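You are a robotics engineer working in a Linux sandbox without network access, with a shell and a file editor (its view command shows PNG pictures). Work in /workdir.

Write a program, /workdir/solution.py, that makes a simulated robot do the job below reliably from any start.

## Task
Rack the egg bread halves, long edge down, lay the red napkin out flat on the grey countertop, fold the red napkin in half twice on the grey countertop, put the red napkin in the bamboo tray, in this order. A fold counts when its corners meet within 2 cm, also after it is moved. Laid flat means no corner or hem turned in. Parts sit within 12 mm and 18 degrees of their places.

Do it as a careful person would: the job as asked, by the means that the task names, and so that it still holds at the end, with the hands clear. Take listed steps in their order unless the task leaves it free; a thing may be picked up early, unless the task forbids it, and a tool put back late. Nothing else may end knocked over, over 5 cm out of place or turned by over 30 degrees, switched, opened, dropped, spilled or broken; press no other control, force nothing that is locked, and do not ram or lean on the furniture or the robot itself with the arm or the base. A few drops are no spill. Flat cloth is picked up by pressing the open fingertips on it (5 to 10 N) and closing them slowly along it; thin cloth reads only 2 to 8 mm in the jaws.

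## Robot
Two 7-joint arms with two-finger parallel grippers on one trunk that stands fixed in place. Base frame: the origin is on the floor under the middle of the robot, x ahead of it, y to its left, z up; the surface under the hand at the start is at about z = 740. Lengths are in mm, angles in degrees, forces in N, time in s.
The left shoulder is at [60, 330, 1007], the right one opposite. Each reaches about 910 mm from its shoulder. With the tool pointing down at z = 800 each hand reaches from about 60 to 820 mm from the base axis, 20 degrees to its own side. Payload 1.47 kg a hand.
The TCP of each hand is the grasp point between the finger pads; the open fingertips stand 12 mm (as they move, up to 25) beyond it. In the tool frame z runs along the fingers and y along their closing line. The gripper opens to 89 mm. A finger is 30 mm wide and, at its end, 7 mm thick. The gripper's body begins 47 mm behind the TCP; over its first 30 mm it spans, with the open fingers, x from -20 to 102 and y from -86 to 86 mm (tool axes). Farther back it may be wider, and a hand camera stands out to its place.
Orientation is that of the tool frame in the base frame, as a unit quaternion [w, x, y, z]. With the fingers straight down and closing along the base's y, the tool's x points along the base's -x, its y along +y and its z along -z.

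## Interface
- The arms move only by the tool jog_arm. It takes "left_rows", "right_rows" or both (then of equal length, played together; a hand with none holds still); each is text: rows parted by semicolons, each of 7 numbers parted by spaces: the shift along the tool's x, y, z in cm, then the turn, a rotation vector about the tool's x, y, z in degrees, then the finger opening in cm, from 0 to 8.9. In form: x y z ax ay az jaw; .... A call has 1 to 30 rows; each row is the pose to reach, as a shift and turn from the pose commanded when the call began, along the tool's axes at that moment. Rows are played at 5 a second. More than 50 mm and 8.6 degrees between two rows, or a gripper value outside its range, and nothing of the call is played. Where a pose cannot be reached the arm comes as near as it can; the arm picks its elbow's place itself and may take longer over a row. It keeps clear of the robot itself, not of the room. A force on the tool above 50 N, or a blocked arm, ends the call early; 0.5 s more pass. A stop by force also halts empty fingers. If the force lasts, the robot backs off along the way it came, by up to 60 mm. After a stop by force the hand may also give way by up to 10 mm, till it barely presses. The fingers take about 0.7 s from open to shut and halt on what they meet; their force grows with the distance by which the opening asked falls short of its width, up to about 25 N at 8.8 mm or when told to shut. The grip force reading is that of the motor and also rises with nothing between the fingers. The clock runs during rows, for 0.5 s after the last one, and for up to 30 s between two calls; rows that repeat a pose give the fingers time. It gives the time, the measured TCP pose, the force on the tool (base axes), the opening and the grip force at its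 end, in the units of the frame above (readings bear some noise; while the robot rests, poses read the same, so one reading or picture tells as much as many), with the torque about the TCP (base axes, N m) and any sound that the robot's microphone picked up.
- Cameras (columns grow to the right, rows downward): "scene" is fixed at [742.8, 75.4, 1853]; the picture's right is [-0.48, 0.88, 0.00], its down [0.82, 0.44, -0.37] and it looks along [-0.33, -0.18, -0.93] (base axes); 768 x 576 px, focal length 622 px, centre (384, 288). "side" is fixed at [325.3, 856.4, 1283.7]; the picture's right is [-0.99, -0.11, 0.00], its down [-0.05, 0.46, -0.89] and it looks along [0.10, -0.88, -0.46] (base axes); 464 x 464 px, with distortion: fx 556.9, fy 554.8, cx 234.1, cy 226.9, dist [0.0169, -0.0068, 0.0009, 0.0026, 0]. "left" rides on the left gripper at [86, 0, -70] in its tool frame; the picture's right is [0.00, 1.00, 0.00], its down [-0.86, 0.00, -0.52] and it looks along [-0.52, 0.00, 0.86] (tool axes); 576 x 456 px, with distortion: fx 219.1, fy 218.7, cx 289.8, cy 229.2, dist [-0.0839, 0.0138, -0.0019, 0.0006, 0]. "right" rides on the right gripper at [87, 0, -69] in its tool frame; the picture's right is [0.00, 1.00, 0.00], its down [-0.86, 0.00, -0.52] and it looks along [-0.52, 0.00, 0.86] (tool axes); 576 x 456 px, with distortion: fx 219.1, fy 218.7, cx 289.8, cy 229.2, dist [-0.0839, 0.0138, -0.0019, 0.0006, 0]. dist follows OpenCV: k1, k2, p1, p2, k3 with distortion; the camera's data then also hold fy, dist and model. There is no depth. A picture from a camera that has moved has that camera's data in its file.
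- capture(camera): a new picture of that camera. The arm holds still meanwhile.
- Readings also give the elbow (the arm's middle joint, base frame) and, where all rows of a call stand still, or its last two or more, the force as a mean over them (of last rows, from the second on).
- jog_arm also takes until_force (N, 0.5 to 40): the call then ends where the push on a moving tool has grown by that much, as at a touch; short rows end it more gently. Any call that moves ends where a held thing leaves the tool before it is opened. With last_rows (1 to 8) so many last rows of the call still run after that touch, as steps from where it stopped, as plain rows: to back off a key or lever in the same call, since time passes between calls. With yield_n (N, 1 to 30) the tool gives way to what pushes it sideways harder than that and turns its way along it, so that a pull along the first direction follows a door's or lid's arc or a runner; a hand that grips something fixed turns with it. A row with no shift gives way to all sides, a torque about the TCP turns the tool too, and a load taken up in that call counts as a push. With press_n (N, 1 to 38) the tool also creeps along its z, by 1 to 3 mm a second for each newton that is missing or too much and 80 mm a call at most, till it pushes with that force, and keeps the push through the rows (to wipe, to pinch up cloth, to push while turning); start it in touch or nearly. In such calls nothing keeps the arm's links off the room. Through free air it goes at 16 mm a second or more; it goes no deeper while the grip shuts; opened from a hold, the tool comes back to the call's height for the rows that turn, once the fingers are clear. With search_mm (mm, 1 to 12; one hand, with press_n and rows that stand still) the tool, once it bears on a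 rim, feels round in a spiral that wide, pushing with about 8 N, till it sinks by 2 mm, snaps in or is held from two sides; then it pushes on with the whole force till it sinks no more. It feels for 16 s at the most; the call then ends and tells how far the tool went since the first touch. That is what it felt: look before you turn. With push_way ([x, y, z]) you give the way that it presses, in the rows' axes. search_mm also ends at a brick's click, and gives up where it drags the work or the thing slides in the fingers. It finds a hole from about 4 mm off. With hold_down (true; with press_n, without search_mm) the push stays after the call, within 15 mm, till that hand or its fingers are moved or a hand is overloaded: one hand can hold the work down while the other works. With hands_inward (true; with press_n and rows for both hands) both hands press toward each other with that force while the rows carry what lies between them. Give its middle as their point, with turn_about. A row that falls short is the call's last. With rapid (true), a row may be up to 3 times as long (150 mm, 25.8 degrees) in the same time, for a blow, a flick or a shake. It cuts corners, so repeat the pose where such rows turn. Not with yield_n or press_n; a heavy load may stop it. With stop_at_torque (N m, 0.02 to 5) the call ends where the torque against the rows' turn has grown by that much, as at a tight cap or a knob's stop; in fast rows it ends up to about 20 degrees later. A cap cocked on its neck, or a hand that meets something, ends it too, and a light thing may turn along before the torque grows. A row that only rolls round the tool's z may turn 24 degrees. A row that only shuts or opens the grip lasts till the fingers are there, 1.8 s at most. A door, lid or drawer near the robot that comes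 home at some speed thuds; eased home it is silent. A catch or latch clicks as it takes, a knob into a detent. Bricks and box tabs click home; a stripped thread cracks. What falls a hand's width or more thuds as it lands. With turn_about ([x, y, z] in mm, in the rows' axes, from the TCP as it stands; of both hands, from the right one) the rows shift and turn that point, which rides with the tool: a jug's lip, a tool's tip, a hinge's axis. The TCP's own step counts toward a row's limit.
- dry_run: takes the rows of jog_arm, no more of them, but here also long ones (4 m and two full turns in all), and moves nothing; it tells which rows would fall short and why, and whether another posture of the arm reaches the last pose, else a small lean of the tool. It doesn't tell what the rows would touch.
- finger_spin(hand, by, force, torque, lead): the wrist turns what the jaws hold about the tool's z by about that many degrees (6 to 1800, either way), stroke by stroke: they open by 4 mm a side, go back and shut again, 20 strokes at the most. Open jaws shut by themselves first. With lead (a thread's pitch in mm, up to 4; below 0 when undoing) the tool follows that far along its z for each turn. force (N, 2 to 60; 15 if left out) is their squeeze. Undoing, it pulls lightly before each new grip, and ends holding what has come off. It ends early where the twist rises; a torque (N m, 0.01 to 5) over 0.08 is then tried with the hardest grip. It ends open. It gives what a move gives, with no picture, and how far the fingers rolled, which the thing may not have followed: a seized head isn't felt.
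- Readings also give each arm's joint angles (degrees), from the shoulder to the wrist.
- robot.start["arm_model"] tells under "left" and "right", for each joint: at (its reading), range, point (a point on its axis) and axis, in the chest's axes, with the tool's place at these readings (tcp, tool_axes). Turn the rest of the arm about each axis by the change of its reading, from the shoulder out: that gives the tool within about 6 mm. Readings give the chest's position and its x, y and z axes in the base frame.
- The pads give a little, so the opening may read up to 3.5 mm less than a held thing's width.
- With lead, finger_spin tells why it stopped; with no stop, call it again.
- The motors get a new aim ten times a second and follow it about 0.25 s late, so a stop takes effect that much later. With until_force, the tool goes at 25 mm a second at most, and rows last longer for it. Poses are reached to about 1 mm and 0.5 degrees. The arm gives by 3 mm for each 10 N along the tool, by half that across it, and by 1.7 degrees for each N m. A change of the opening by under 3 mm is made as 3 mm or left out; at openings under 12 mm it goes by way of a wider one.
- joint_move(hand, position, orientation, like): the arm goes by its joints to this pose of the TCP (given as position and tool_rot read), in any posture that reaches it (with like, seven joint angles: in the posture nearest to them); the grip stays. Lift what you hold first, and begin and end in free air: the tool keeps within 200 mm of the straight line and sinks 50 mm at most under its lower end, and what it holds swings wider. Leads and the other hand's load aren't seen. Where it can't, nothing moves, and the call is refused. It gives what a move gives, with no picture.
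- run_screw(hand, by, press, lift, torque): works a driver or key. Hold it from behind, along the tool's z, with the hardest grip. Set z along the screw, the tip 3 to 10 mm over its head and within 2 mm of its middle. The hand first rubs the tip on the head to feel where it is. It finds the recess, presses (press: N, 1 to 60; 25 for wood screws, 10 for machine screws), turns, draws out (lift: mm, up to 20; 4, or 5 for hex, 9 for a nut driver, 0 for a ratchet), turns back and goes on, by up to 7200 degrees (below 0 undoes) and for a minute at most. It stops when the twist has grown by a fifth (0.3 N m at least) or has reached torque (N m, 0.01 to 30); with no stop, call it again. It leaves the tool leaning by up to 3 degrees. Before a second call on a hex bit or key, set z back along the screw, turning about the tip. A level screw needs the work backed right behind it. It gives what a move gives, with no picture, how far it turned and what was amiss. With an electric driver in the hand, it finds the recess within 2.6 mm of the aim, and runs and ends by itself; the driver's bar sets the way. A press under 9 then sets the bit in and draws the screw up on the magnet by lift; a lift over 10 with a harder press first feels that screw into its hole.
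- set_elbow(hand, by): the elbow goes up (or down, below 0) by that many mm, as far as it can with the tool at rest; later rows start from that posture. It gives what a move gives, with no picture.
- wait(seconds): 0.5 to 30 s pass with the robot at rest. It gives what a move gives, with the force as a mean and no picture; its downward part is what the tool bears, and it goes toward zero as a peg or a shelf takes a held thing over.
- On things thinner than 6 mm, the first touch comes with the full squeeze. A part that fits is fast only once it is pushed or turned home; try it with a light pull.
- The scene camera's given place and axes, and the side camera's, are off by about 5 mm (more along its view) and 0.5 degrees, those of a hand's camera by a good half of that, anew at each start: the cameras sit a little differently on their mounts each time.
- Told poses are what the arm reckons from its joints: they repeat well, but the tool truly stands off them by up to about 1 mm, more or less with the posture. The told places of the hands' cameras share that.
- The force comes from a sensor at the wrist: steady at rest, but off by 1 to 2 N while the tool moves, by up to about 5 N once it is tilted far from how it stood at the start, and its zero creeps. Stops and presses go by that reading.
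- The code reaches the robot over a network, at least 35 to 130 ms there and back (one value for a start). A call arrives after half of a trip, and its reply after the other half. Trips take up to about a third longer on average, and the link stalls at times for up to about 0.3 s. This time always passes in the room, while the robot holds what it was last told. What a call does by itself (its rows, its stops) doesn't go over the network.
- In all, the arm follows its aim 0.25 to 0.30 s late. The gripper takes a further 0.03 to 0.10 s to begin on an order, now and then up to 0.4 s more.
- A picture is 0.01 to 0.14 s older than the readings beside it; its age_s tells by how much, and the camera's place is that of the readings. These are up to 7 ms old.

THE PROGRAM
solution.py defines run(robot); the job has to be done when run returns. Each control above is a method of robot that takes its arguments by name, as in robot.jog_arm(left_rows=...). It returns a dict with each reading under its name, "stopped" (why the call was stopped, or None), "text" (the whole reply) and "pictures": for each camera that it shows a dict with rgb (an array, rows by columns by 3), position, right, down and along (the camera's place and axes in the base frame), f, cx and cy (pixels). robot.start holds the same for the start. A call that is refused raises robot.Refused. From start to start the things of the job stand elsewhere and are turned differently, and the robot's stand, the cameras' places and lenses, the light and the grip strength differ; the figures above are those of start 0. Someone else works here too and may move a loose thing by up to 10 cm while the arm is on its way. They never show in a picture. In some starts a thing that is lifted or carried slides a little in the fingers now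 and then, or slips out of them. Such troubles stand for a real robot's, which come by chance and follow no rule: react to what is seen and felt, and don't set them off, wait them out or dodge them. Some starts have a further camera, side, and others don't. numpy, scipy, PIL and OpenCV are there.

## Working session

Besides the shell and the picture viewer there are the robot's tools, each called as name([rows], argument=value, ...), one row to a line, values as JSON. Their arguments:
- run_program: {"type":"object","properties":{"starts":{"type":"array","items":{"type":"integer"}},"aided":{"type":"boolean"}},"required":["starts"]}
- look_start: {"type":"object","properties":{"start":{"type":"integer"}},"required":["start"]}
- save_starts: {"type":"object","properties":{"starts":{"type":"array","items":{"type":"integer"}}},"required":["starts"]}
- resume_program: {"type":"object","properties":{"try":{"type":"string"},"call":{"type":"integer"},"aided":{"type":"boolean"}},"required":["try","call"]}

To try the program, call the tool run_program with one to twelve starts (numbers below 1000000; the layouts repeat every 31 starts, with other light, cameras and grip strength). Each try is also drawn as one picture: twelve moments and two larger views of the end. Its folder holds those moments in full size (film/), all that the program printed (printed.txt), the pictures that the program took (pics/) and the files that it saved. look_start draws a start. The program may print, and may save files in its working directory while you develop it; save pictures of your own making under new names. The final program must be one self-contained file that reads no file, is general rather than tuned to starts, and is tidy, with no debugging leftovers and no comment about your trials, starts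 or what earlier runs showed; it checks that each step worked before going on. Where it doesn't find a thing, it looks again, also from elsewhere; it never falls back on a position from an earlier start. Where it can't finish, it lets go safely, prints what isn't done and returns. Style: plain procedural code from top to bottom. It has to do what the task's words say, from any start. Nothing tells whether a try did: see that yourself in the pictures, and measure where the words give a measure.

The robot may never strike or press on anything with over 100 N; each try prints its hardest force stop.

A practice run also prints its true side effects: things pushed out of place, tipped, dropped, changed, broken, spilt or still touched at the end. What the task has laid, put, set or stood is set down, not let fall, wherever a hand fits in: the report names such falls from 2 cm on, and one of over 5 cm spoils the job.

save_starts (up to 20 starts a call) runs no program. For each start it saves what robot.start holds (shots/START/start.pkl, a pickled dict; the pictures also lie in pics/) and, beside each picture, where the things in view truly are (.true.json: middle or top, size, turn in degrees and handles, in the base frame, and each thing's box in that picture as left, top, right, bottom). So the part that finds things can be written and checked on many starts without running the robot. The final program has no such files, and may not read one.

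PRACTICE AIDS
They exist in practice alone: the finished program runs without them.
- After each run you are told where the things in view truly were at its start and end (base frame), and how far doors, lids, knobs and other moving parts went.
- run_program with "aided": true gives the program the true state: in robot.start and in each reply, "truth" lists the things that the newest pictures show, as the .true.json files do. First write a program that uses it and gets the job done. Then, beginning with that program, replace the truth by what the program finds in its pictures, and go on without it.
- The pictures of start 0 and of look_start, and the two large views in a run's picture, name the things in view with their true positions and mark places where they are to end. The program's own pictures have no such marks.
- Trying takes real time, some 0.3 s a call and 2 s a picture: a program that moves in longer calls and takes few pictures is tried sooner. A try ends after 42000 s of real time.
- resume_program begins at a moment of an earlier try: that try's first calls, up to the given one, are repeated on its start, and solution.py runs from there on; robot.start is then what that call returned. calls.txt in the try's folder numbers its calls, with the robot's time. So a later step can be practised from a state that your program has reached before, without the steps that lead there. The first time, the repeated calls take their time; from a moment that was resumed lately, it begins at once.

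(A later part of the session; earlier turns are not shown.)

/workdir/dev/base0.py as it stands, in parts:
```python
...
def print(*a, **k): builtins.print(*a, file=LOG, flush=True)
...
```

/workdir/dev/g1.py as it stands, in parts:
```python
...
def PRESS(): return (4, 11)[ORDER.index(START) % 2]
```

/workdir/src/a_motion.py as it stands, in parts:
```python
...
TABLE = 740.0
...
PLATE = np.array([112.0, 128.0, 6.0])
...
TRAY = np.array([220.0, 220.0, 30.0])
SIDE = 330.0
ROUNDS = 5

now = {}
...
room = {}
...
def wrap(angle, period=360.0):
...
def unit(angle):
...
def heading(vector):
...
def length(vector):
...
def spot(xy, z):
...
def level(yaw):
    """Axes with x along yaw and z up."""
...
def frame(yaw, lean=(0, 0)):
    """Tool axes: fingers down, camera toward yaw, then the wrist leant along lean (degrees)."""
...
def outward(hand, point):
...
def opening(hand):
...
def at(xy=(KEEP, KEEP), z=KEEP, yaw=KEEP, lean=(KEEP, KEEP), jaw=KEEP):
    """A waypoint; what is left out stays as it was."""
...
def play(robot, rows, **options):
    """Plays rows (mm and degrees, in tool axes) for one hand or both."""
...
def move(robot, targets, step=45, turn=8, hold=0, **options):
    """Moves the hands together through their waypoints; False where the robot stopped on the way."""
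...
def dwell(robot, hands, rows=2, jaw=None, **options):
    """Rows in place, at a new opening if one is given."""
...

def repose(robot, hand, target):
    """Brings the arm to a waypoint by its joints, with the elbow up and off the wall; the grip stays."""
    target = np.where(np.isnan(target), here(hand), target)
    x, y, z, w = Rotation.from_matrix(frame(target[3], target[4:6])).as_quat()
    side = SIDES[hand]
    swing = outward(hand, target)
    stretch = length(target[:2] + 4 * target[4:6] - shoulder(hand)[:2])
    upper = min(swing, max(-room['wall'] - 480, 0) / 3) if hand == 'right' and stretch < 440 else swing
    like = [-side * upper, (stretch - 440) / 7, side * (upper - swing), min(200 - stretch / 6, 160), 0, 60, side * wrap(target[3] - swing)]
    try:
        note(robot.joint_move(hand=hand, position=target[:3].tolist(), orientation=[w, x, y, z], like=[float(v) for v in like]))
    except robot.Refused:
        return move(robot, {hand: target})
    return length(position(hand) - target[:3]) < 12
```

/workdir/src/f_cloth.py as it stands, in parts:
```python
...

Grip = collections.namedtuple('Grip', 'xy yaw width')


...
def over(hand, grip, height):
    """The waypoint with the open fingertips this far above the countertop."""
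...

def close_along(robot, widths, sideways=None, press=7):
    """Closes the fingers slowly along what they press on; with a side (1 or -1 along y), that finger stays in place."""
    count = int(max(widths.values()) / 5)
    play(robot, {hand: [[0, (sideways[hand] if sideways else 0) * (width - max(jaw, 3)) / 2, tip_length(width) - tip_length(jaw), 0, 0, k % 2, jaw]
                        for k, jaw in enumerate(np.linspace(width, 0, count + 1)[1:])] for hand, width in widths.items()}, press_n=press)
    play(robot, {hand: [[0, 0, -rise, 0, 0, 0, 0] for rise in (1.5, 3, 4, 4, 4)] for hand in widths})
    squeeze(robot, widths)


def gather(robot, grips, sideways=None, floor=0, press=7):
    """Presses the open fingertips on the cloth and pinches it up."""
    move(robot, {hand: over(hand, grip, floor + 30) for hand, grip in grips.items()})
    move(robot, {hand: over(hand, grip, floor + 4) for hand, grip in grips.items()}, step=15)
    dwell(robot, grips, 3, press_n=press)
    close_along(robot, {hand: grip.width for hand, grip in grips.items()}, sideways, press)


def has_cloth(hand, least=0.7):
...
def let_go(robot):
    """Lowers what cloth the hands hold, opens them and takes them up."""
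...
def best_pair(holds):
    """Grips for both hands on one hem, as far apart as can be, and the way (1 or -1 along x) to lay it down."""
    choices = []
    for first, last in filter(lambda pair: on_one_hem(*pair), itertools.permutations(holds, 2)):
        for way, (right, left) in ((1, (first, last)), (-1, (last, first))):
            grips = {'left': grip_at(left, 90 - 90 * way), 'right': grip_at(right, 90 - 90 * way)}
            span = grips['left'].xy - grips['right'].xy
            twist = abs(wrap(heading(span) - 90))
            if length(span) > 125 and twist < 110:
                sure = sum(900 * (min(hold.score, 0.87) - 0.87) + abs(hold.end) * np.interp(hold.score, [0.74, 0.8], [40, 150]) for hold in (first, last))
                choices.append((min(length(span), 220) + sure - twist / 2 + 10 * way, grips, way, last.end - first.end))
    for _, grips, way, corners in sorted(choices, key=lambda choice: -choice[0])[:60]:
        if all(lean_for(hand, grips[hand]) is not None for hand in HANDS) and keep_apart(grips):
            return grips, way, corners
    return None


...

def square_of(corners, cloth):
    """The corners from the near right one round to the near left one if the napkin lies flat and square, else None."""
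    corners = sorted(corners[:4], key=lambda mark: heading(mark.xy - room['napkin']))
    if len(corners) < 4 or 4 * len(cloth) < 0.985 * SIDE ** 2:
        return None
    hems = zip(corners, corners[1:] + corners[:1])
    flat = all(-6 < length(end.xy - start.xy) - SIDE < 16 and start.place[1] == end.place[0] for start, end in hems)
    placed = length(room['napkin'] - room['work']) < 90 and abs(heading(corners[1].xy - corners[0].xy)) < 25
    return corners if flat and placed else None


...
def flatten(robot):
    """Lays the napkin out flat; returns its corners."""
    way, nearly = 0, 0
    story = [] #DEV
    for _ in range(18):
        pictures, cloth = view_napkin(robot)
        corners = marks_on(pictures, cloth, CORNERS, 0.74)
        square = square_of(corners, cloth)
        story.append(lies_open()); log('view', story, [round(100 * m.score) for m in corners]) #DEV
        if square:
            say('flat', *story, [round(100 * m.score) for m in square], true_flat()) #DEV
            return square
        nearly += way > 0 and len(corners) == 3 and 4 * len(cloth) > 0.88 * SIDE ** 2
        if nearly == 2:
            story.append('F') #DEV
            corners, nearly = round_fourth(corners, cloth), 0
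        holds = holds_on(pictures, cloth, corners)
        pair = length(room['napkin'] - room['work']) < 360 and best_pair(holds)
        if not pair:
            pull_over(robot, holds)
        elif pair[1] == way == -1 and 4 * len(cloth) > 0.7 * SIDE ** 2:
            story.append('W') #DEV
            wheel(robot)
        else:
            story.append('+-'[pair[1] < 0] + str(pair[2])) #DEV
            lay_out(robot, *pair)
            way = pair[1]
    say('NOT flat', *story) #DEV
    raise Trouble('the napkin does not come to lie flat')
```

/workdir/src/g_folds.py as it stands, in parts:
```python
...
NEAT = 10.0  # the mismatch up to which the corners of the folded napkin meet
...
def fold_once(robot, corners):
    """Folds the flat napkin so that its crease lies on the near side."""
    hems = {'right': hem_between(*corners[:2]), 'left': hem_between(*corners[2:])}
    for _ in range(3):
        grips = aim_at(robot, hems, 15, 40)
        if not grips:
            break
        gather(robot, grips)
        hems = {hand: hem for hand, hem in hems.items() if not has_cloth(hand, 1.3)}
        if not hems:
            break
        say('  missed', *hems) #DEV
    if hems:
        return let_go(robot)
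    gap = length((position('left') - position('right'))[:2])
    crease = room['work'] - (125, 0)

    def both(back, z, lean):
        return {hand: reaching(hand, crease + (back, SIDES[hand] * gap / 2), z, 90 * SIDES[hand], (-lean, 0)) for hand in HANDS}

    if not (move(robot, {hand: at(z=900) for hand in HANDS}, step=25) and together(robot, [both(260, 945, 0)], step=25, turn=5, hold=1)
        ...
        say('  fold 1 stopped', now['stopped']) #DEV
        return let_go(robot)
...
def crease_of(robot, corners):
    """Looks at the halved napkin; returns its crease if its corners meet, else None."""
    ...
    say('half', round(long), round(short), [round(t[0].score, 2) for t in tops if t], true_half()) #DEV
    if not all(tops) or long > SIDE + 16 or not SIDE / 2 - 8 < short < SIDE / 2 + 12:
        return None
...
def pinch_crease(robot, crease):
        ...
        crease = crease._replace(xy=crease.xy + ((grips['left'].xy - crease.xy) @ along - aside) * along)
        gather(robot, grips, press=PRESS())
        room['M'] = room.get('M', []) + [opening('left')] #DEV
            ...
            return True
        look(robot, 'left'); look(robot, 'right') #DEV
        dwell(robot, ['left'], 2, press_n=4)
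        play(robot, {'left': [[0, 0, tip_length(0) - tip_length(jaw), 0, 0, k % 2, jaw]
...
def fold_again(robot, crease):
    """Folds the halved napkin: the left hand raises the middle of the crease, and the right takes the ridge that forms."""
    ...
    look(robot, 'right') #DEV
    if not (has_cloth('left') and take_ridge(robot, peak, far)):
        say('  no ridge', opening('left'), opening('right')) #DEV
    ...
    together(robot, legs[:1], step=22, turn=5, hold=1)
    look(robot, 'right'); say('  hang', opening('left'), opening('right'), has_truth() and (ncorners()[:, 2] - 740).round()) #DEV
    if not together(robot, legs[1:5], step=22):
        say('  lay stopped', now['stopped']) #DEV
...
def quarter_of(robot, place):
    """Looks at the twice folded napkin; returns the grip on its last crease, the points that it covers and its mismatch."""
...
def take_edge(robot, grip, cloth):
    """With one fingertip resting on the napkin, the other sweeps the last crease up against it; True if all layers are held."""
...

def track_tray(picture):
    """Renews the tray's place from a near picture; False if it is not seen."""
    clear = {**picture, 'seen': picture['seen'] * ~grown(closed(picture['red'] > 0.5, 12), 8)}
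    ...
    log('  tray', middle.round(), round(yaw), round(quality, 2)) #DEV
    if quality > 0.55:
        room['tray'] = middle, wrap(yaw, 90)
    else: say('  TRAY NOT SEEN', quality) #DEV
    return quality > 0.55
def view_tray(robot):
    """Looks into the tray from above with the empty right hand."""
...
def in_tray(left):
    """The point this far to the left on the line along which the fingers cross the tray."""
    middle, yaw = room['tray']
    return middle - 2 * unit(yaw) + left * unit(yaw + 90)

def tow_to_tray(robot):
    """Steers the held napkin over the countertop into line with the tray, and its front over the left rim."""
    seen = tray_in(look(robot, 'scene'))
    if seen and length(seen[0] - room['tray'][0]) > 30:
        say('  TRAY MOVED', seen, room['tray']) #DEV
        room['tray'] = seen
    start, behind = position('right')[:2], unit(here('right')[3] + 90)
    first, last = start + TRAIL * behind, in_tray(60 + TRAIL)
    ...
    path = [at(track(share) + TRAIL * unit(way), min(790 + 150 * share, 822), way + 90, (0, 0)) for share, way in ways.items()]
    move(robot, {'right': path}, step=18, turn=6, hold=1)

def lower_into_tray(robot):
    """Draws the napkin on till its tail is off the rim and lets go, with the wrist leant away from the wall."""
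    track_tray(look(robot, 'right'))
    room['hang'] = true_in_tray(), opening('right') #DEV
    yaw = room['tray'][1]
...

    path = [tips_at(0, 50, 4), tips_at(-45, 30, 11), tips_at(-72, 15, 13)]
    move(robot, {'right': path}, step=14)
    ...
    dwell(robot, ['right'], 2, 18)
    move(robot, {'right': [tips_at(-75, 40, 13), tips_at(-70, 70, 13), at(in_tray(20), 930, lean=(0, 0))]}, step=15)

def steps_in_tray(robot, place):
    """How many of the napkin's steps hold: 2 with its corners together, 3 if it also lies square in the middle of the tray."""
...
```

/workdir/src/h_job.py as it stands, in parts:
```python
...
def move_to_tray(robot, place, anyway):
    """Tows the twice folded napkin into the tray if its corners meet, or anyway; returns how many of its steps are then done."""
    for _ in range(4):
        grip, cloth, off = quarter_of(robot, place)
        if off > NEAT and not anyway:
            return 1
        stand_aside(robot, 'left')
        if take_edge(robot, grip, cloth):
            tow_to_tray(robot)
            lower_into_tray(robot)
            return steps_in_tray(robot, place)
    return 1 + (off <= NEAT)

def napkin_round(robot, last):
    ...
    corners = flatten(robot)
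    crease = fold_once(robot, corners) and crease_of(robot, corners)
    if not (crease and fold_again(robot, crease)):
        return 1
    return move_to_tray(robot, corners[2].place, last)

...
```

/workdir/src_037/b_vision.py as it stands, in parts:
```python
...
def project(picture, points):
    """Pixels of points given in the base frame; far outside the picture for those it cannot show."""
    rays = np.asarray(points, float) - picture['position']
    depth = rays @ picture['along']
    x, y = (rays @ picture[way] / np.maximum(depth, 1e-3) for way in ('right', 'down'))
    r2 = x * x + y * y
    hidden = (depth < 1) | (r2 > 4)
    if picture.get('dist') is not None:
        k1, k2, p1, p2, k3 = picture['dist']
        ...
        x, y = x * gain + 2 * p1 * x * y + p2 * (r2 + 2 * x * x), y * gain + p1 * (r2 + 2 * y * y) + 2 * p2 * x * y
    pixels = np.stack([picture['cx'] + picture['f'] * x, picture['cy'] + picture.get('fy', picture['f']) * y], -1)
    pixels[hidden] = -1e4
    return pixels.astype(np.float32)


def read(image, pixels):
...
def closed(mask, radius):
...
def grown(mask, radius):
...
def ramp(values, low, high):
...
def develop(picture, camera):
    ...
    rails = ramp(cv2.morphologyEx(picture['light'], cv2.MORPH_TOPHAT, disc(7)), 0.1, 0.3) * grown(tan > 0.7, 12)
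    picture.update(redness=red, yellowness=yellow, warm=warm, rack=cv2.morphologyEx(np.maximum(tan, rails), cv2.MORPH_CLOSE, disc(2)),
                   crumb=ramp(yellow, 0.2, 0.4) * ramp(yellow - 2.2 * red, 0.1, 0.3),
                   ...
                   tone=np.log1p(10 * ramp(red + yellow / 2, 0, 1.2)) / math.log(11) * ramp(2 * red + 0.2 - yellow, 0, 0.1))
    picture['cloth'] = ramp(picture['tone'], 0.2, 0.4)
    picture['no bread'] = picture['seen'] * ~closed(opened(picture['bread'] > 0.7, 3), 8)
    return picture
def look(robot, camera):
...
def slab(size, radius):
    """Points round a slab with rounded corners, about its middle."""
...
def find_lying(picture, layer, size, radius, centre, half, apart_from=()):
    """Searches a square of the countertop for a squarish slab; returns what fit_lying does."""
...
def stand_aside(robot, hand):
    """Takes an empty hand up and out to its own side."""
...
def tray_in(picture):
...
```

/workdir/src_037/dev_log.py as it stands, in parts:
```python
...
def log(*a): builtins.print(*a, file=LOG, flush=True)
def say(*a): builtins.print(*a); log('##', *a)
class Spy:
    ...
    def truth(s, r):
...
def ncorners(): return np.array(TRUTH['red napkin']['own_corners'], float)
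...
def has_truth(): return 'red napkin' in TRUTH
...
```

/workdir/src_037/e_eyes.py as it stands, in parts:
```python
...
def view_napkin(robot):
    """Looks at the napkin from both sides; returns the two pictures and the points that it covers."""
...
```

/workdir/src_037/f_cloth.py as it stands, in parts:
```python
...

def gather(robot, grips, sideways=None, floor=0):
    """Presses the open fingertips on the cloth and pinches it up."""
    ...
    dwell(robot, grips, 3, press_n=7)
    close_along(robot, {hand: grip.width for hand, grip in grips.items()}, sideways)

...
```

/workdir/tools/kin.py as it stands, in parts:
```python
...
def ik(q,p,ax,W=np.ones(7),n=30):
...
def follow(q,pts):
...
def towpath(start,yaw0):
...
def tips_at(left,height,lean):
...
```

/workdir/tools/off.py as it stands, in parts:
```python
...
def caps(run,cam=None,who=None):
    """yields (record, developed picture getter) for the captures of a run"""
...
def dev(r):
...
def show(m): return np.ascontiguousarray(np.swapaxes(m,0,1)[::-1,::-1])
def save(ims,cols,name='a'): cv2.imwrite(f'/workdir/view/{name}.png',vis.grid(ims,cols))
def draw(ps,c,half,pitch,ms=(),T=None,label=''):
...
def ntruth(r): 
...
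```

View /workdir/view/a.png

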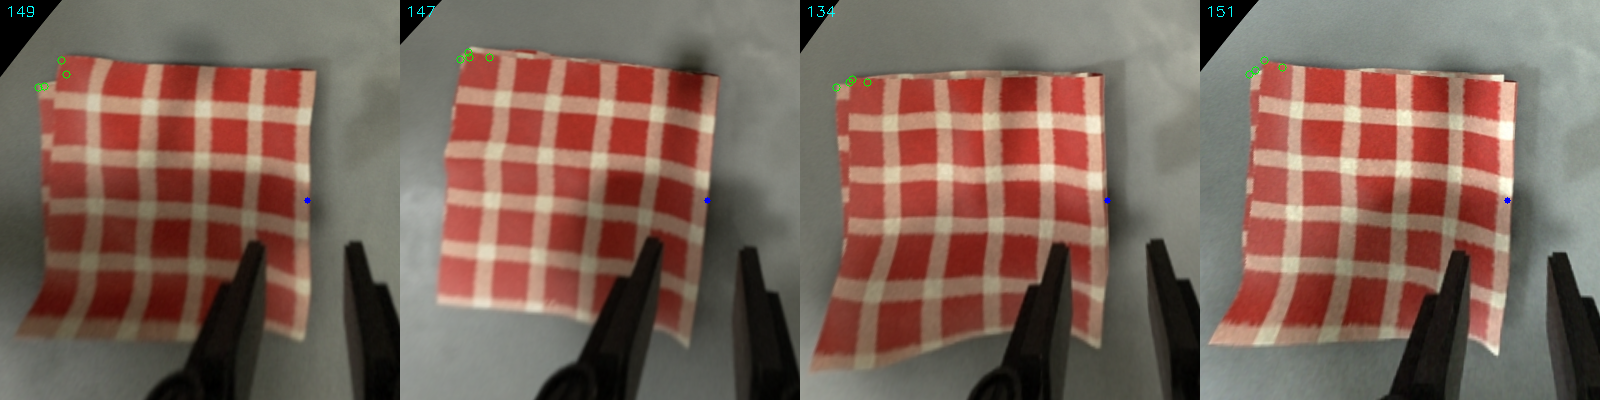

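```bash
cd /workdir; cat > /tmp/c3.py <<'E'
exec(open('/workdir/tools/off.py').read())
import time
ims=[]
for s in (151,147,139):
    r=caps(f'038_start{s}',who='lower_into')[0]; p=dev(r)
    clear = {**p, 'seen': p['seen'] * ~grown(closed(p['red'] > 0.5, 12), 8)}
    t=time.time(); print(s,find_lying(clear, 'warm', TRAY, 20, room['tray'][0], 260),room['tray'],time.time()-t)
    pts=spot(room['tray'][0],TABLE+15)+slab(TRAY,20)@level(room['tray'][1]).T
    px=project(p,pts); print((px<-9000).sum(), px.min(0),px.max(0))
    ims.append(np.ascontiguousarray(p['rgb'][:,:,::-1]))
save(ims,3)
E
python3 /tmp/c3.py
```

```text
151 (array([ 514.125, -529.9  ]), np.float64(0.0), 0.0) (array([ 514.125, -517.9  ]), np.float64(1.875)) 0.1421952247619629
2 [-10000. -10000.] [640.4852  337.06174]
147 (array([ 426.125, -349.875]), np.float64(84.0), np.float32(0.748301)) (array([ 422.375, -345.75 ]), np.float64(-5.25)) 0.17889904975891113
0 [189.58641   49.100437] [616.29706 336.70544]
139 (array([ 343.25, -359.65]), np.float64(0.0), 0.0) (array([ 347.25, -359.65]), np.float64(0.375)) 0.14615631103515625
34 [-10000. -10000.] [665.71533 294.68027]
```

View /workdir/view/a.png

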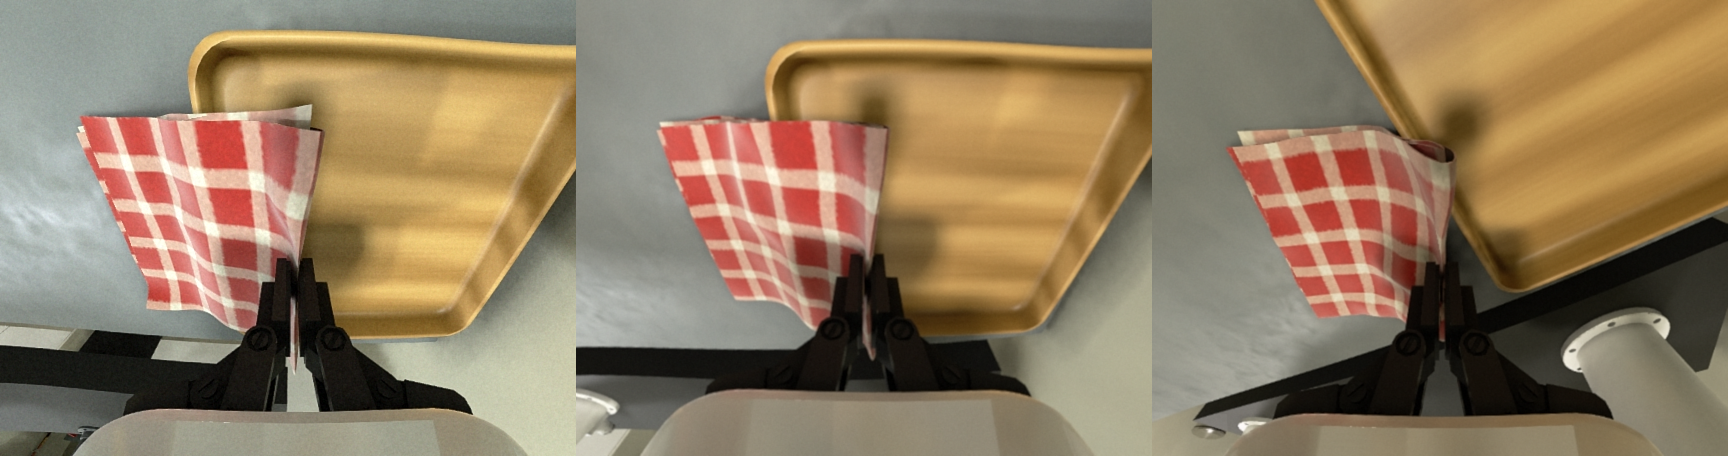

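```bash
cd /workdir; cp -r src src_038; python3 - <<'E'
import re
def sub(f,a,b):
    s=open(f).read(); assert s.count(a)==1,(f,a,s.count(a)); open(f,'w').write(s.replace(a,b))
A,B,F,G,H='src/a_motion.py','src/b_vision.py','src/f_cloth.py','src/g_folds.py','src/h_job.py'
sub(A,'''def repose(robot, hand, target):
    """Brings the arm to a waypoint by its joints, with the elbow up and off the wall; the grip stays."""''','''def repose(robot, hand, target, upper=None):
    """Brings the arm to a waypoint by its joints, with the elbow up and off the wall; upper is the upper arm's heading."""''')
sub(A,'''    upper = min(swing, max(-room['wall'] - 480, 0) / 3) if hand == 'right' and stretch < 440 else swing
''','''    if upper is None:
        upper = min(swing, max(-room['wall'] - 480, 0) / 3) if hand == 'right' and stretch < 440 else swing
''')
sub(A,'ROUNDS = 5','ROUNDS = 8')
sub(B,'''    """Pixels of points given in the base frame; far outside the picture for those it cannot show."""
    rays = np.asarray(points, float) - picture['position']
    depth = rays @ picture['along']
    x, y = (rays @ picture[way] / np.maximum(depth, 1e-3) for way in ('right', 'down'))
    r2 = x * x + y * y
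    hidden = (depth < 1) | (r2 > 4)
''','''    """Pixels of points given in the base frame; outside the picture for those it cannot show."""
    rays = np.asarray(points, float) - picture['position']
    x, y, depth = (rays @ picture[way] for way in ('right', 'down', 'along'))
    depth = np.maximum(depth, np.hypot(x, y) / 2 + 1e-6)
    x, y = x / depth, y / depth
    r2 = x * x + y * y
''')
sub(B,'''    pixels = np.stack([picture['cx'] + picture['f'] * x, picture['cy'] + picture.get('fy', picture['f']) * y], -1)
    pixels[hidden] = -1e4
    return pixels.astype(np.float32)
''','''    return np.stack([picture['cx'] + picture['f'] * x, picture['cy'] + picture.get('fy', picture['f']) * y], -1).astype(np.float32)
''')
sub(B,"""    picture['cloth'] = ramp(picture['tone'], 0.2, 0.4)\n""","")
sub(B,"picture.update(redness=red, yellowness=yellow, warm=warm,","picture.update(warm=warm,")
sub(F,'length(span) > 125','length(span) > 155')
sub(F,'''def square_of(corners, cloth):''','''def square_of(corners, cloth, least):''')
sub(F,'''    if len(corners) < 4 or 4 * len(cloth) < 0.985 * SIDE ** 2:''','''    if sum(mark.score > least for mark in corners) < 4 or 4 * len(cloth) < 0.985 * SIDE ** 2:''')
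sub(F,'''    for _ in range(18):
        pictures, cloth = view_napkin(robot)''','''    for least in np.linspace(0.805, 0.765, 18):
        pictures, cloth = view_napkin(robot)''')
sub(F,'square_of(corners, cloth)\n','square_of(corners, cloth, least)\n')
sub(F,'''def close_along(robot, widths, sideways=None, press=7):''','''def close_along(robot, widths, sideways=None):''')
sub(F,'''press_n=press)
    play(robot, {hand: [[0, 0, -rise''','''press_n=PRESS)
    play(robot, {hand: [[0, 0, -rise''')
sub(F,'def gather(robot, grips, sideways=None, floor=0, press=7):','def gather(robot, grips, sideways=None, floor=0):')
sub(F,'dwell(robot, grips, 3, press_n=press)','dwell(robot, grips, 3, press_n=PRESS)')
sub(F,'grips.items()}, sideways, press)','grips.items()}, sideways)')
sub(F,"Grip = collections.namedtuple('Grip', 'xy yaw width')\n","PRESS = 7\nGrip = collections.namedtuple('Grip', 'xy yaw width')\n")
sub(G,'gather(robot, grips, press=PRESS())','gather(robot, grips)')
sub(G,"        look(robot, 'left'); look(robot, 'right') #DEV\n","")
sub(G,"    look(robot, 'right') #DEV\n    if not (has_cloth('left')","    if not (has_cloth('left')")
sub(G,"    look(robot, 'right'); say('  hang', opening('left'), opening('right'), has_truth() and (ncorners()[:, 2] - 740).round()) #DEV\n","")
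E
grep -n "redness\|yellowness\|'cloth'" src/*.py; grep -n "def take_edge" -A22 src/g_folds.py | head -5
```

```text
202:def take_edge(robot, grip, cloth):
203-    """With one fingertip resting on the napkin, the other sweeps the last crease up against it; True if all layers are held."""
204-    repose(robot, 'right', at(grip.xy, 900, grip.yaw, (0, 0)))
205-    move(robot, {'right': over('right', grip, 60)}, hold=1)
206-    if not still_covers(look(robot, 'right'), cloth):
```

```bash
cd /workdir; python3 - <<'E'
def sub(f,a,b):
    s=open(f).read(); assert s.count(a)==1,(f,a,s.count(a)); open(f,'w').write(s.replace(a,b))
A,B,F,G,H='src/a_motion.py','src/b_vision.py','src/f_cloth.py','src/g_folds.py','src/h_job.py'
sub(G,"repose(robot, 'right', at(grip.xy, 900, grip.yaw, (0, 0)))\n    move(robot, {'right': over('right', grip, 60)}, hold=1)",
      "repose(robot, 'right', at(grip.xy, 900, grip.yaw, (0, 0)), upper=np.interp(room['tray'][0][0], [330, 480], [-10, 30]))\n    move(robot, {'right': over('right', grip, 60)}, hold=1)")
sub(G,'''def track_tray(picture):
    """Renews the tray's place from a near picture; False if it is not seen."""''','''def track_tray(picture, least=0):
    """Renews the tray's place from a near picture, if it has shifted by this much; False if it is not seen."""''')
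sub(G,'''    if quality > 0.55:
        room['tray'] = middle, wrap(yaw, 90)
    else: say('  TRAY NOT SEEN', quality) #DEV''','''    if quality <= 0.55: say('  TRAY NOT SEEN', quality) #DEV
    if quality > 0.55 and length(middle - room['tray'][0]) >= least:
        if least: say('  TRAY SHIFT', middle - room['tray'][0]) #DEV
        room['tray'] = middle, wrap(yaw, 90)''')
sub(G,'''    """The point this far to the left on the line along which the fingers cross the tray."""
    middle, yaw = room['tray']
    return middle - 2 * unit(yaw) + left * unit(yaw + 90)''','''    """The point this far to the left of the tray's middle."""
    middle, yaw = room['tray']
    return middle + left * unit(yaw + 90)''')
sub(G,'''    seen = tray_in(look(robot, 'scene'))
    if seen and length(seen[0] - room['tray'][0]) > 30:
        say('  TRAY MOVED', seen, room['tray']) #DEV
        room['tray'] = seen
''','')
sub(G,"    move(robot, {'right': path}, step=18, turn=6, hold=1)","    return move(robot, {'right': path}, step=18, turn=6, hold=1)")
sub(G,"    track_tray(look(robot, 'right'))\n    room['hang']","    track_tray(look(robot, 'right'), 14)\n    room['hang']")
sub(G,"tips_at(-72, 15, 13)]","tips_at(-72, 15, 13)]")
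sub(G,"[tips_at(-75, 40, 13), tips_at(-70, 70, 13), at(in_tray(20), 930, lean=(0, 0))]","[tips_at(-75, 40, 13), tips_at(-70, 65, 13), tips_at(-20, 110, 13)]")
sub(G,"long > SIDE + 16 or","not SIDE - 2 < long < SIDE + 16 or")
sub(H,'''    for _ in range(4):
        grip, cloth, off = quarter_of(robot, place)
        if off > NEAT and not anyway:
            return 1
        stand_aside(robot, 'left')
        if take_edge(robot, grip, cloth):
            tow_to_tray(robot)
            lower_into_tray(robot)
            return steps_in_tray(robot, place)
    return 1 + (off <= NEAT)''','''    for width in (30, 38, 34, 42):
        grip, cloth, off = quarter_of(robot, place)
        if off > NEAT and not anyway:
            return 1
        stand_aside(robot, 'left')
        view_tray(robot)
        if not take_edge(robot, grip._replace(width=width), cloth):
            continue
        if not tow_to_tray(robot):
            say('  tow stopped', now['stopped']) #DEV
            let_go(robot)
            return 1
        lower_into_tray(robot)
        return steps_in_tray(robot, place)
    return 1 + (off <= NEAT)''')
sub(H,'''    crease = fold_once(robot, corners) and crease_of(robot, corners)
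    if not (crease and fold_again(robot, crease)):
        return 1
    return move_to_tray(robot, corners[2].place, last)''','''    for _ in range(2 if fold_once(robot, corners) else 0):
        crease = crease_of(robot, corners)
        if not crease:
            break
        if fold_again(robot, crease):
            return move_to_tray(robot, corners[2].place, last)
    return 1''')
E
cat > /tmp/k3.py <<'E'
exec(open('/workdir/tools/kin.py').read())
for n in range(31):
    T={t['name']:t for t in truth(n)}
    if 'toast rack' not in T or 'bamboo tray' not in T: print(n,'?'); continue
    c,y=np.array(T['bamboo tray']['centre'][:2]),wrap(T['bamboo tray']['yaw'],90); rk=np.array(T['toast rack']['centre'][:2]); ry=T['toast rack']['yaw']
    room['tray']=c,y; rim=spot(c,0)+slab(TRAY,20)@level(y).T; wall=rim[:,1].min()-5; front=rim[:,0].min()
    work=np.array([np.clip(front+190,520,565),max(75,rk[1]+385)]); g=work+(-44,-150)
    rp=(spot(rk,0)+slab(PLATE,10)@level(ry).T)[:,:2]
    up=np.interp(c[0],[330,480],[-10,30]); sw=outward('right',g)
    q=ik(np.array([up,7,sw-up,120,0,55,35.]),spot(g,900),frame(-3)); q=follow(q,[at(g+(0,10),768)])[0][1]
    path=towpath(g+(0,10),-3); best=999; fr=999
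    for p in path:
        fp=p[:2]+np.array([[a,b] for a in (-85,0,85) for b in range(0,150,20)])@level(p[3])[:2,:2].T
        best=min(best,np.linalg.norm(fp[:,None]-rp[None],axis=2).min()); fr=min(fr,fp[:,0].min()-front)
    o=follow(q,path+[tips_at(0,50,4),tips_at(-45,30,11),tips_at(-72,15,13),tips_at(-70,65,13),tips_at(-20,110,13)])
    Q=np.array([a[1] for a in o]);E=np.array([a[2] for a in o])
    print(n,c.round(),'rack',rk.round(),'work',work.round(),'clear',round(best),'front',round(fr),'elbow',(E[:,1]-wall).min().round(),'q4',Q[:,3].max().round(),'q7',Q[:,6].min().round(),Q[:,6].max().round())
E
python3 /tmp/k3.py
```

```text
0 [ 336. -463.] rack [ 685. -398.] work [520.  75.] clear 190 front 9 elbow 228.0 q4 170.0 q7 -17.0 56.0
1 [ 400. -410.] rack [ 621. -436.] work [520.  75.] clear 91 front 8 elbow 173.0 q4 158.0 q7 -5.0 49.0
2 [ 496. -434.] rack [ 723. -414.] work [565.  75.] clear 73 front 9 elbow 217.0 q4 139.0 q7 -15.0 34.0
3 [ 420. -406.] rack [ 643. -430.] work [520.  75.] clear 98 front 7 elbow 174.0 q4 154.0 q7 -6.0 46.0
4 [ 438. -414.] rack [ 690. -427.] work [520.  75.] clear 120 front 13 elbow 181.0 q4 149.0 q7 -6.0 41.0
5 [ 369. -458.] rack [ 616. -468.] work [520.  75.] clear 126 front 12 elbow 215.0 q4 164.0 q7 -13.0 51.0
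6 [ 329. -362.] rack [ 694. -312.] work [520.  75.] clear 202 front -9 elbow 154.0 q4 173.0 q7 -2.0 74.0
7 [ 458. -453.] rack [ 823. -426.] work [538.  75.] clear 201 front 17 elbow 217.0 q4 144.0 q7 -12.0 37.0
8 [ 397. -398.] rack [ 612. -381.] work [520.  75.] clear 67 front 27 elbow 170.0 q4 156.0 q7 1.0 47.0
9 [ 433. -420.] rack [ 775. -483.] work [520.  75.] clear 224 front 10 elbow 187.0 q4 151.0 q7 -8.0 42.0
10 [ 450. -660.] rack [ 804. -589.] work [530.  75.] clear 189 front 22 elbow 359.0 q4 144.0 q7 -43.0 35.0
11 [ 460. -450.] rack [ 762. -439.] work [535.  75.] clear 138 front 33 elbow 218.0 q4 142.0 q7 -8.0 35.0
12 [ 400. -410.] rack [ 734. -372.] work [520.  75.] clear 172 front 8 elbow 173.0 q4 158.0 q7 -5.0 49.0
13 [ 366. -444.] rack [ 694. -342.] work [520.  75.] clear 175 front 16 elbow 208.0 q4 164.0 q7 -10.0 52.0
14 [ 466. -557.] rack [ 720. -510.] work [539.  75.] clear 85 front 38 elbow 304.0 q4 137.0 q7 -23.0 33.0
15 [ 350. -360.] rack [ 563. -347.] work [520.  75.] clear 67 front -4 elbow 145.0 q4 168.0 q7 1.0 68.0
16 [ 340. -452.] rack [ 684. -419.] work [520.  75.] clear 188 front -8 elbow 224.0 q4 174.0 q7 -20.0 61.0
17 [ 400. -410.] rack [ 612. -385.] work [520.  75.] clear 51 front 8 elbow 173.0 q4 158.0 q7 -5.0 49.0
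18 [ 404. -402.] rack [ 774. -316.] work [520.  75.] clear 227 front -8 elbow 178.0 q4 162.0 q7 -10.0 55.0
19 [ 353. -460.] rack [ 599. -431.] work [520.  75.] clear 88 front 2 elbow 221.0 q4 169.0 q7 -17.0 56.0
20 [ 500. -410.] rack [ 785. -358.] work [565.  75.] clear 141 front 19 elbow 189.0 q4 135.0 q7 -7.0 32.0
21 [ 352. -400.] rack [ 621. -379.] work [520.  75.] clear 109 front 30 elbow 189.0 q4 165.0 q7 -1.0 56.0
22 [ 337. -406.] rack [ 589. -378.] work [520.  75.] clear 115 front 5 elbow 190.0 q4 171.0 q7 -7.0 63.0
23 [ 424. -347.] rack [ 661. -321.] work [520.  75.] clear 72 front 34 elbow 129.0 q4 150.0 q7 10.0 43.0
24 [ 451. -418.] rack [ 726. -446.] work [520.  75.] clear 149 front -8 elbow 203.0 q4 153.0 q7 -16.0 44.0
25 [ 328. -866.] rack [ 585. -844.] work [520.  75.] clear 102 front 23 elbow 447.0 q4 156.0 q7 -62.0 47.0
26 [ 494. -348.] rack [ 719. -312.] work [565.  75.] clear 64 front 14 elbow 135.0 q4 136.0 q7 2.0 35.0
27 [ 516. -516.] rack [ 844. -498.] work [565.  75.] clear 170 front 21 elbow 272.0 q4 132.0 q7 -23.0 30.0
28 [ 363. -463.] rack [ 693. -360.] work [520.  75.] clear 169 front 22 elbow 224.0 q4 163.0 q7 -12.0 50.0
29 [ 501. -405.] rack [ 740. -370.] work [565.  75.] clear 104 front 14 elbow 189.0 q4 136.0 q7 -8.0 33.0
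30 [ 438. -467.] rack [ 656. -513.] work [520.  75.] clear 90 front 18 elbow 222.0 q4 148.0 q7 -13.0 39.0
```

```bash
cd /workdir; cat > /tmp/c4.py <<'E'
exec(open('/workdir/tools/off.py').read())
rows=[]
for d in sorted(glob.glob('/workdir/runs/03[78]_start*')):
    run=os.path.basename(d); R=caps(run); L=None; stage=0
    txt=[l for l in open(d+'/log.txt') if l.startswith('## quarter') or l.startswith('##   M [')]
    for i,r in enumerate(R):
        T=ntruth(r)
        if not T: continue
        C=np.array(T['own_corners'],float); sp=max(length(a-b) for a in C for b in C)
        if r['who']=='aim_at' and sp>420:
            c=C.mean(0); k={(p[0]>c[0],p[1]>c[1]):j for j,p in enumerate(C)}
            if len(k)==4: L=[k[True,False],k[False,False],k[False,True],k[True,True]]; stage=1
        if stage==1 and r['who']=='aim_at' and 280<sp<360 : half=C[L]
        if stage==1 and r['who']=='fold_again' and C[:,2].min()>744: hang=C[L]
        if stage==1 and r['who']=='view_napkin' and sp<70:
            stage=0; Q=C[L]-C.mean(0); M=r['room'].get('M')
            print(run,'y',Q[:,1].round().astype(int),'x',Q[:,0].round().astype(int),'half dy',(half[[0,3],1]-half[[1,2],1]).astype(int),'dx',(half[[0,3],0]-half[[1,2],0]).astype(int),'hang z',(hang[:,2]-hang[:,2].mean()).round().astype(int),'sp',round(sp))
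            if sp<30: rows.append(np.r_[Q[:,1],Q[:,0],hang[:,2]-hang[:,2].mean()])
rows=np.array(rows); print(len(rows),rows.mean(0).round(1),rows.std(0).round(1))
for dd in (0,1,2,3,4,5,6):
    sp=[max(math.hypot(r[i]+dd*(1 if i<2 else -1)-r[j]-dd*(1 if j<2 else -1),r[4+i]-r[4+j]) for i in range(4) for j in range(4)) for r in rows]
    print(dd,np.round(np.mean(sp),1),np.sort(np.round(sp)).astype(int).tolist())
E
python3 /tmp/c4.py
```

```text
Traceback (most recent call last):
  File "/tmp/c4.py", line 17, in <module>
    print(run,'y',Q[:,1].round().astype(int),'x',Q[:,0].round().astype(int),'half dy',(half[[0,3],1]-half[[1,2],1]).astype(int),'dx',(half[[0,3],0]-half[[1,2],0]).astype(int),'hang z',(hang[:,2]-hang[:,2].mean()).round().astype(int),'sp',round(sp))
                                                                                                                                                                                         ^^^^
NameError: name 'hang' is not defined. Did you mean: 'range'?
```

```bash
cd /workdir; sed -i "s/if stage==1 and r\['who'\]=='fold_again' and C\[:,2\].min()>744: hang=C\[L\]/if stage==1 and r['who']=='fold_again' and sp<120: hang=C[L]/; s/L=None; stage=0/L=None; stage=0; hang=np.zeros((4,3))/" /tmp/c4.py; python3 /tmp/c4.py
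```

```text
037_start100 y [-10   6   5  -1] x [-4 -6  5  5] half dy [ 5 -5] dx [-3  0] hang z [0 0 0 0] sp 17
037_start101 y [-6  8  4 -6] x [ 0 -7  4  2] half dy [-1 -7] dx [ 2 -3] hang z [0 0 0 0] sp 16
037_start102 y [-1  1  0 -1] x [-6 -2  1  6] half dy [-1  5] dx [2 5] hang z [0 0 0 0] sp 12
037_start106 y [-7  2  6 -2] x [ 3 -1 -3  1] half dy [ 2 -2] dx [2 1] hang z [0 0 0 0] sp 14
037_start106 y [-12   1   9   3] x [ 8  2 -7 -3] half dy [5 6] dx [33  2] hang z [0 0 0 0] sp 26
037_start108 y [-6  5  5 -3] x [ 3 -5  0  2] half dy [-5 -7] dx [8 2] hang z [0 0 0 0] sp 14
037_start109 y [-10   9  10  -8] x [-1 -3  3  2] half dy [ 8 -8] dx [ 0 -4] hang z [0 0 0 0] sp 24
037_start109 y [-7  4  5 -1] x [ 2  0 -2  1] half dy [3 2] dx [1 3] hang z [0 0 0 0] sp 13
037_start116 y [-7  2  6 -2] x [-1 -3  0  5] half dy [0 2] dx [3 5] hang z [0 0 0 0] sp 13
037_start117 y [-8  4  4 -1] x [-2 -4  1  4] half dy [1 6] dx [2 5] hang z [0 0 0 0] sp 13
037_start119 y [-9  5  2  1] x [ 0 -6  2  4] half dy [0 3] dx [4 4] hang z [0 0 0 0] sp 16
037_start123 y [  5  29 -11 -23] x [-10 -23  15  17] half dy [-4 -3] dx [0 3] hang z [0 0 0 0] sp 66
037_start99 y [-5  2  3 -1] x [-1 -1  0  3] half dy [3 6] dx [3 2] hang z [0 0 0 0] sp 8
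037_start99 y [-13   4   8   0] x [ 2 -2 -1  0] half dy [7 0] dx [2 1] hang z [0 0 0 0] sp 21
038_start130 y [-10   2   7   2] x [ 1 -1 -3  2] half dy [1 2] dx [2 2] hang z [ 5  0 -4  0] sp 17
038_start131 y [-8  9  8 -8] x [-9  3 -2  8] half dy [ 3 -3] dx [-1  4] hang z [  3 -11  -4  11] sp 21
038_start134 y [-10   2  10   0] x [ 0  0 -3  2] half dy [2 5] dx [3 1] hang z [ 3 -3 -6  5] sp 20
038_start137 y [-8  2  6 -1] x [ 0 -2  1  1] half dy [3 0] dx [ 3 -3] hang z [ 5 -3 -3  2] sp 14
038_start139 y [-9  4  5 -1] x [ 7 -4 -1 -1] half dy [-3 -6] dx [5 1] hang z [ 5 -3 -4  3] sp 17
038_start140 y [-18  35  -1 -17] x [-18   0   6  12] half dy [-5 -1] dx [0 8] hang z [ -9 -24  10  23] sp 56
038_start147 y [-12   2   8   2] x [ 0  2 -2  0] half dy [13 -2] dx [-6  1] hang z [13 -5 -8  0] sp 19
038_start149 y [-9  5  9 -6] x [ 2 -6 -7 11] half dy [0 3] dx [3 3] hang z [ 6 -5 -8  7] sp 23
038_start151 y [-13   5   9  -1] x [ 1 -1 -4  5] half dy [8 8] dx [4 2] hang z [ 8 -4 -5  2] sp 23
038_start154 y [-10   4   4   2] x [ 4 -2  0 -2] half dy [-3 -2] dx [2 2] hang z [ 2 -1 -1  0] sp 14
22 [-8.6  4.   6.  -1.5  0.4 -2.2 -0.8  2.6  2.2 -1.6 -2.   1.3] [2.8 2.2 2.5 3.  3.7 2.8 3.  3.2 3.3 2.7 2.7 2.8]
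0 16.9 [8, 12, 12, 13, 13, 14, 14, 14, 14, 16, 16, 17, 17, 17, 19, 20, 20, 21, 21, 23, 23, 26]
1 16.0 [7, 11, 11, 12, 12, 12, 13, 14, 14, 16, 16, 16, 17, 17, 17, 18, 19, 20, 21, 21, 23, 24]
2 15.6 [8, 10, 11, 11, 11, 12, 13, 14, 14, 14, 15, 16, 16, 16, 17, 17, 19, 19, 22, 22, 23, 23]
3 15.9 [10, 10, 10, 11, 12, 13, 13, 14, 14, 14, 14, 16, 16, 17, 17, 17, 18, 21, 21, 24, 24, 24]
4 16.8 [11, 12, 12, 12, 12, 13, 14, 14, 14, 14, 15, 16, 17, 17, 17, 18, 19, 20, 23, 25, 25, 25]
5 17.9 [12, 12, 13, 14, 14, 14, 14, 15, 16, 16, 17, 17, 17, 18, 18, 19, 19, 20, 25, 27, 27, 27]
6 19.1 [12, 14, 14, 14, 15, 16, 16, 17, 17, 17, 17, 17, 18, 19, 19, 19, 21, 22, 27, 29, 29, 29]
```

```bash
cd /workdir; for s in 106 99 109; do grep -E "^## +(M |hang|quarter|half|flat|TRAY)" runs/037_start$s/log.txt | cut -c4-150; echo; done; cat > /tmp/c5.py <<'E'
exec(open('/workdir/tools/off.py').read())
ims=[]
for run,k in (('037_start106',1),('037_start109',0),('038_start147',0),('037_start123',1)):
    R=caps(run); idx=[i for i,r in enumerate(R) if r['who']=='aim_at' and r['camera']=='left' and R[i-1]['who']=='view_napkin' and 280<max(length(np.subtract(a,b)) for a in ntruth(r)['own_corners'] for b in ntruth(r)['own_corners'])<380]
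    i=idx[min(k,len(idx)-1)]
    ps={r['camera']:dev(r) for r in R[i-2:i]}; T=np.array(ntruth(R[i-1])['own_corners'],float); c=T.mean(0)[:2]-(80,0)
    ims.append(draw([ps['left'],ps['right']],c,190,0.6,[],T,run)[130:480])
save(ims,2)
E
python3 /tmp/c5.py
```

```text
flat 0.36 +1 0.93 -2 0.98 [85, 86, 86, 87] (330, 741)
half 342 170 [0.84, 0.91] [2, 4]
  M [1.9, 3.0] E 3.0
  hang 3.0 3.0 [29. 27. 36. 34.]
quarter 8 (171, 171, ([-1.0, -8.0], 0.92)) -2 14 [[-1,2,1],[-3,6,1],[1,-2,2],[3,-7,0]]
TRAY [ 1. -4.] 1 0.96 16 (175, 172, ([-15.0, -3.0], 0.91)) true 26 [[-87,51,1],[-88,55,1],[-81,63,1],[-78,76,1]] [ 3. -5.] 767.0
flat 0.34 +1 0.46 -2 0.7 +1 0.66 +1 0.71 -2 0.95 W 0.94 +2 0.98 [89, 88, 87, 89] (328, 744)
half 340 170 [0.88, 0.87] [6, 34]
  M [3.0] E 3.0
  hang 3.0 3.0 [24. 23. 30. 38.]
quarter 15 (182, 174, ([-9.0, -12.0], 0.89)) -3 26 [[2,1,12],[-7,9,2],[-3,3,8],[8,-12,0]]

flat 0.38 +2 0.98 [90, 87, 91, 90] (328, 745)
half 340 172 [0.86, 0.91] [4, 6]
  M [2.0, 4.8] E 2.8
  hang 4.8 2.8 [23. 24. 27. 28.]
quarter 5 (174, 170, ([-1.0, -5.0], 0.92)) 0 8 [[-1,2,1],[0,3,2],[3,-1,3],[-1,-5,0]]
TRAY [-3. -2.] 0 0.88 8 (178, 166, ([-0.0, -3.0], 0.79)) true 24 [[-55,59,2],[-73,63,5],[-78,64,8],[-69,66,1]] [ 1. -2.] 775.0
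flat 0.37 +0 0.6 -1 0.78 +2 0.94 -2 0.99 [88, 89, 85, 88] (329, 745)
half 341 171 [0.71, 0.87] [1, 9]
  M [2.8] E 2.8
  hang 2.8 2.8 [32. 41. 27. 24.]
quarter 9 (176, 172, ([1.0, -9.0], 0.92)) -3 21 [[0,0,2],[2,-13,0],[-2,4,0],[-1,8,0]]
TRAY [ 2. -1.] 1 0.92 7 (177, 171, ([1.0, -7.0], 0.92)) true 28 [[-75,80,2],[-59,62,0],[-82,77,1],[-86,70,2]] [2. 1.] 770.0

flat 0.24 +1 0.9 -2 1.0 [90, 86, 79, 87] (322, 754)
half 338 169 [0.79, 0.85] [8, 17]
  M [3.1] E 2.7
  hang 3.1 2.7 [24. 24. 43. 39.]
quarter 15 (175, 173, ([1.0, -15.0], 0.89)) -2 24 [[-3,9,0],[3,10,0],[2,-8,16],[-1,-10,0]]
  hang 87.6 4.0 [ 1.  1. 19. 10.]
quarter 14 (174, 174, ([1.0, -14.0], 0.91)) 4 23 [[-1,6,1],[-2,10,1],[4,-8,14],[0,-9,0]]
  hang 87.6 4.0 [ 6.  5. 22. 15.]
quarter 13 (174, 172, ([2.0, -13.0], 0.91)) 0 22 [[-3,6,1],[-2,10,1],[4,-8,14],[0,-8,0]]
flat 0.26 +1 0.57 +2 0.97 +2 0.99 [91, 88, 88, 89] (328, 751)
half 338 171 [0.85, 0.9] [3, 8]
  M [2.7] E 2.7
  hang 2.7 2.7 [21. 24. 30. 28.]
quarter 9 (171, 170, ([-3.0, -8.0], 0.9)) -3 13 [[0,4,0],[-2,5,0],[1,-1,9],[2,-7,0]]
TRAY [ 4. -1.] 1 0.95 5 (176, 172, ([-4.0, -2.0], 0.94)) true 11 [[-81,80,1],[-82,74,2],[-78,76,11],[-75,80,1]] [3. 3.] 760.0
```

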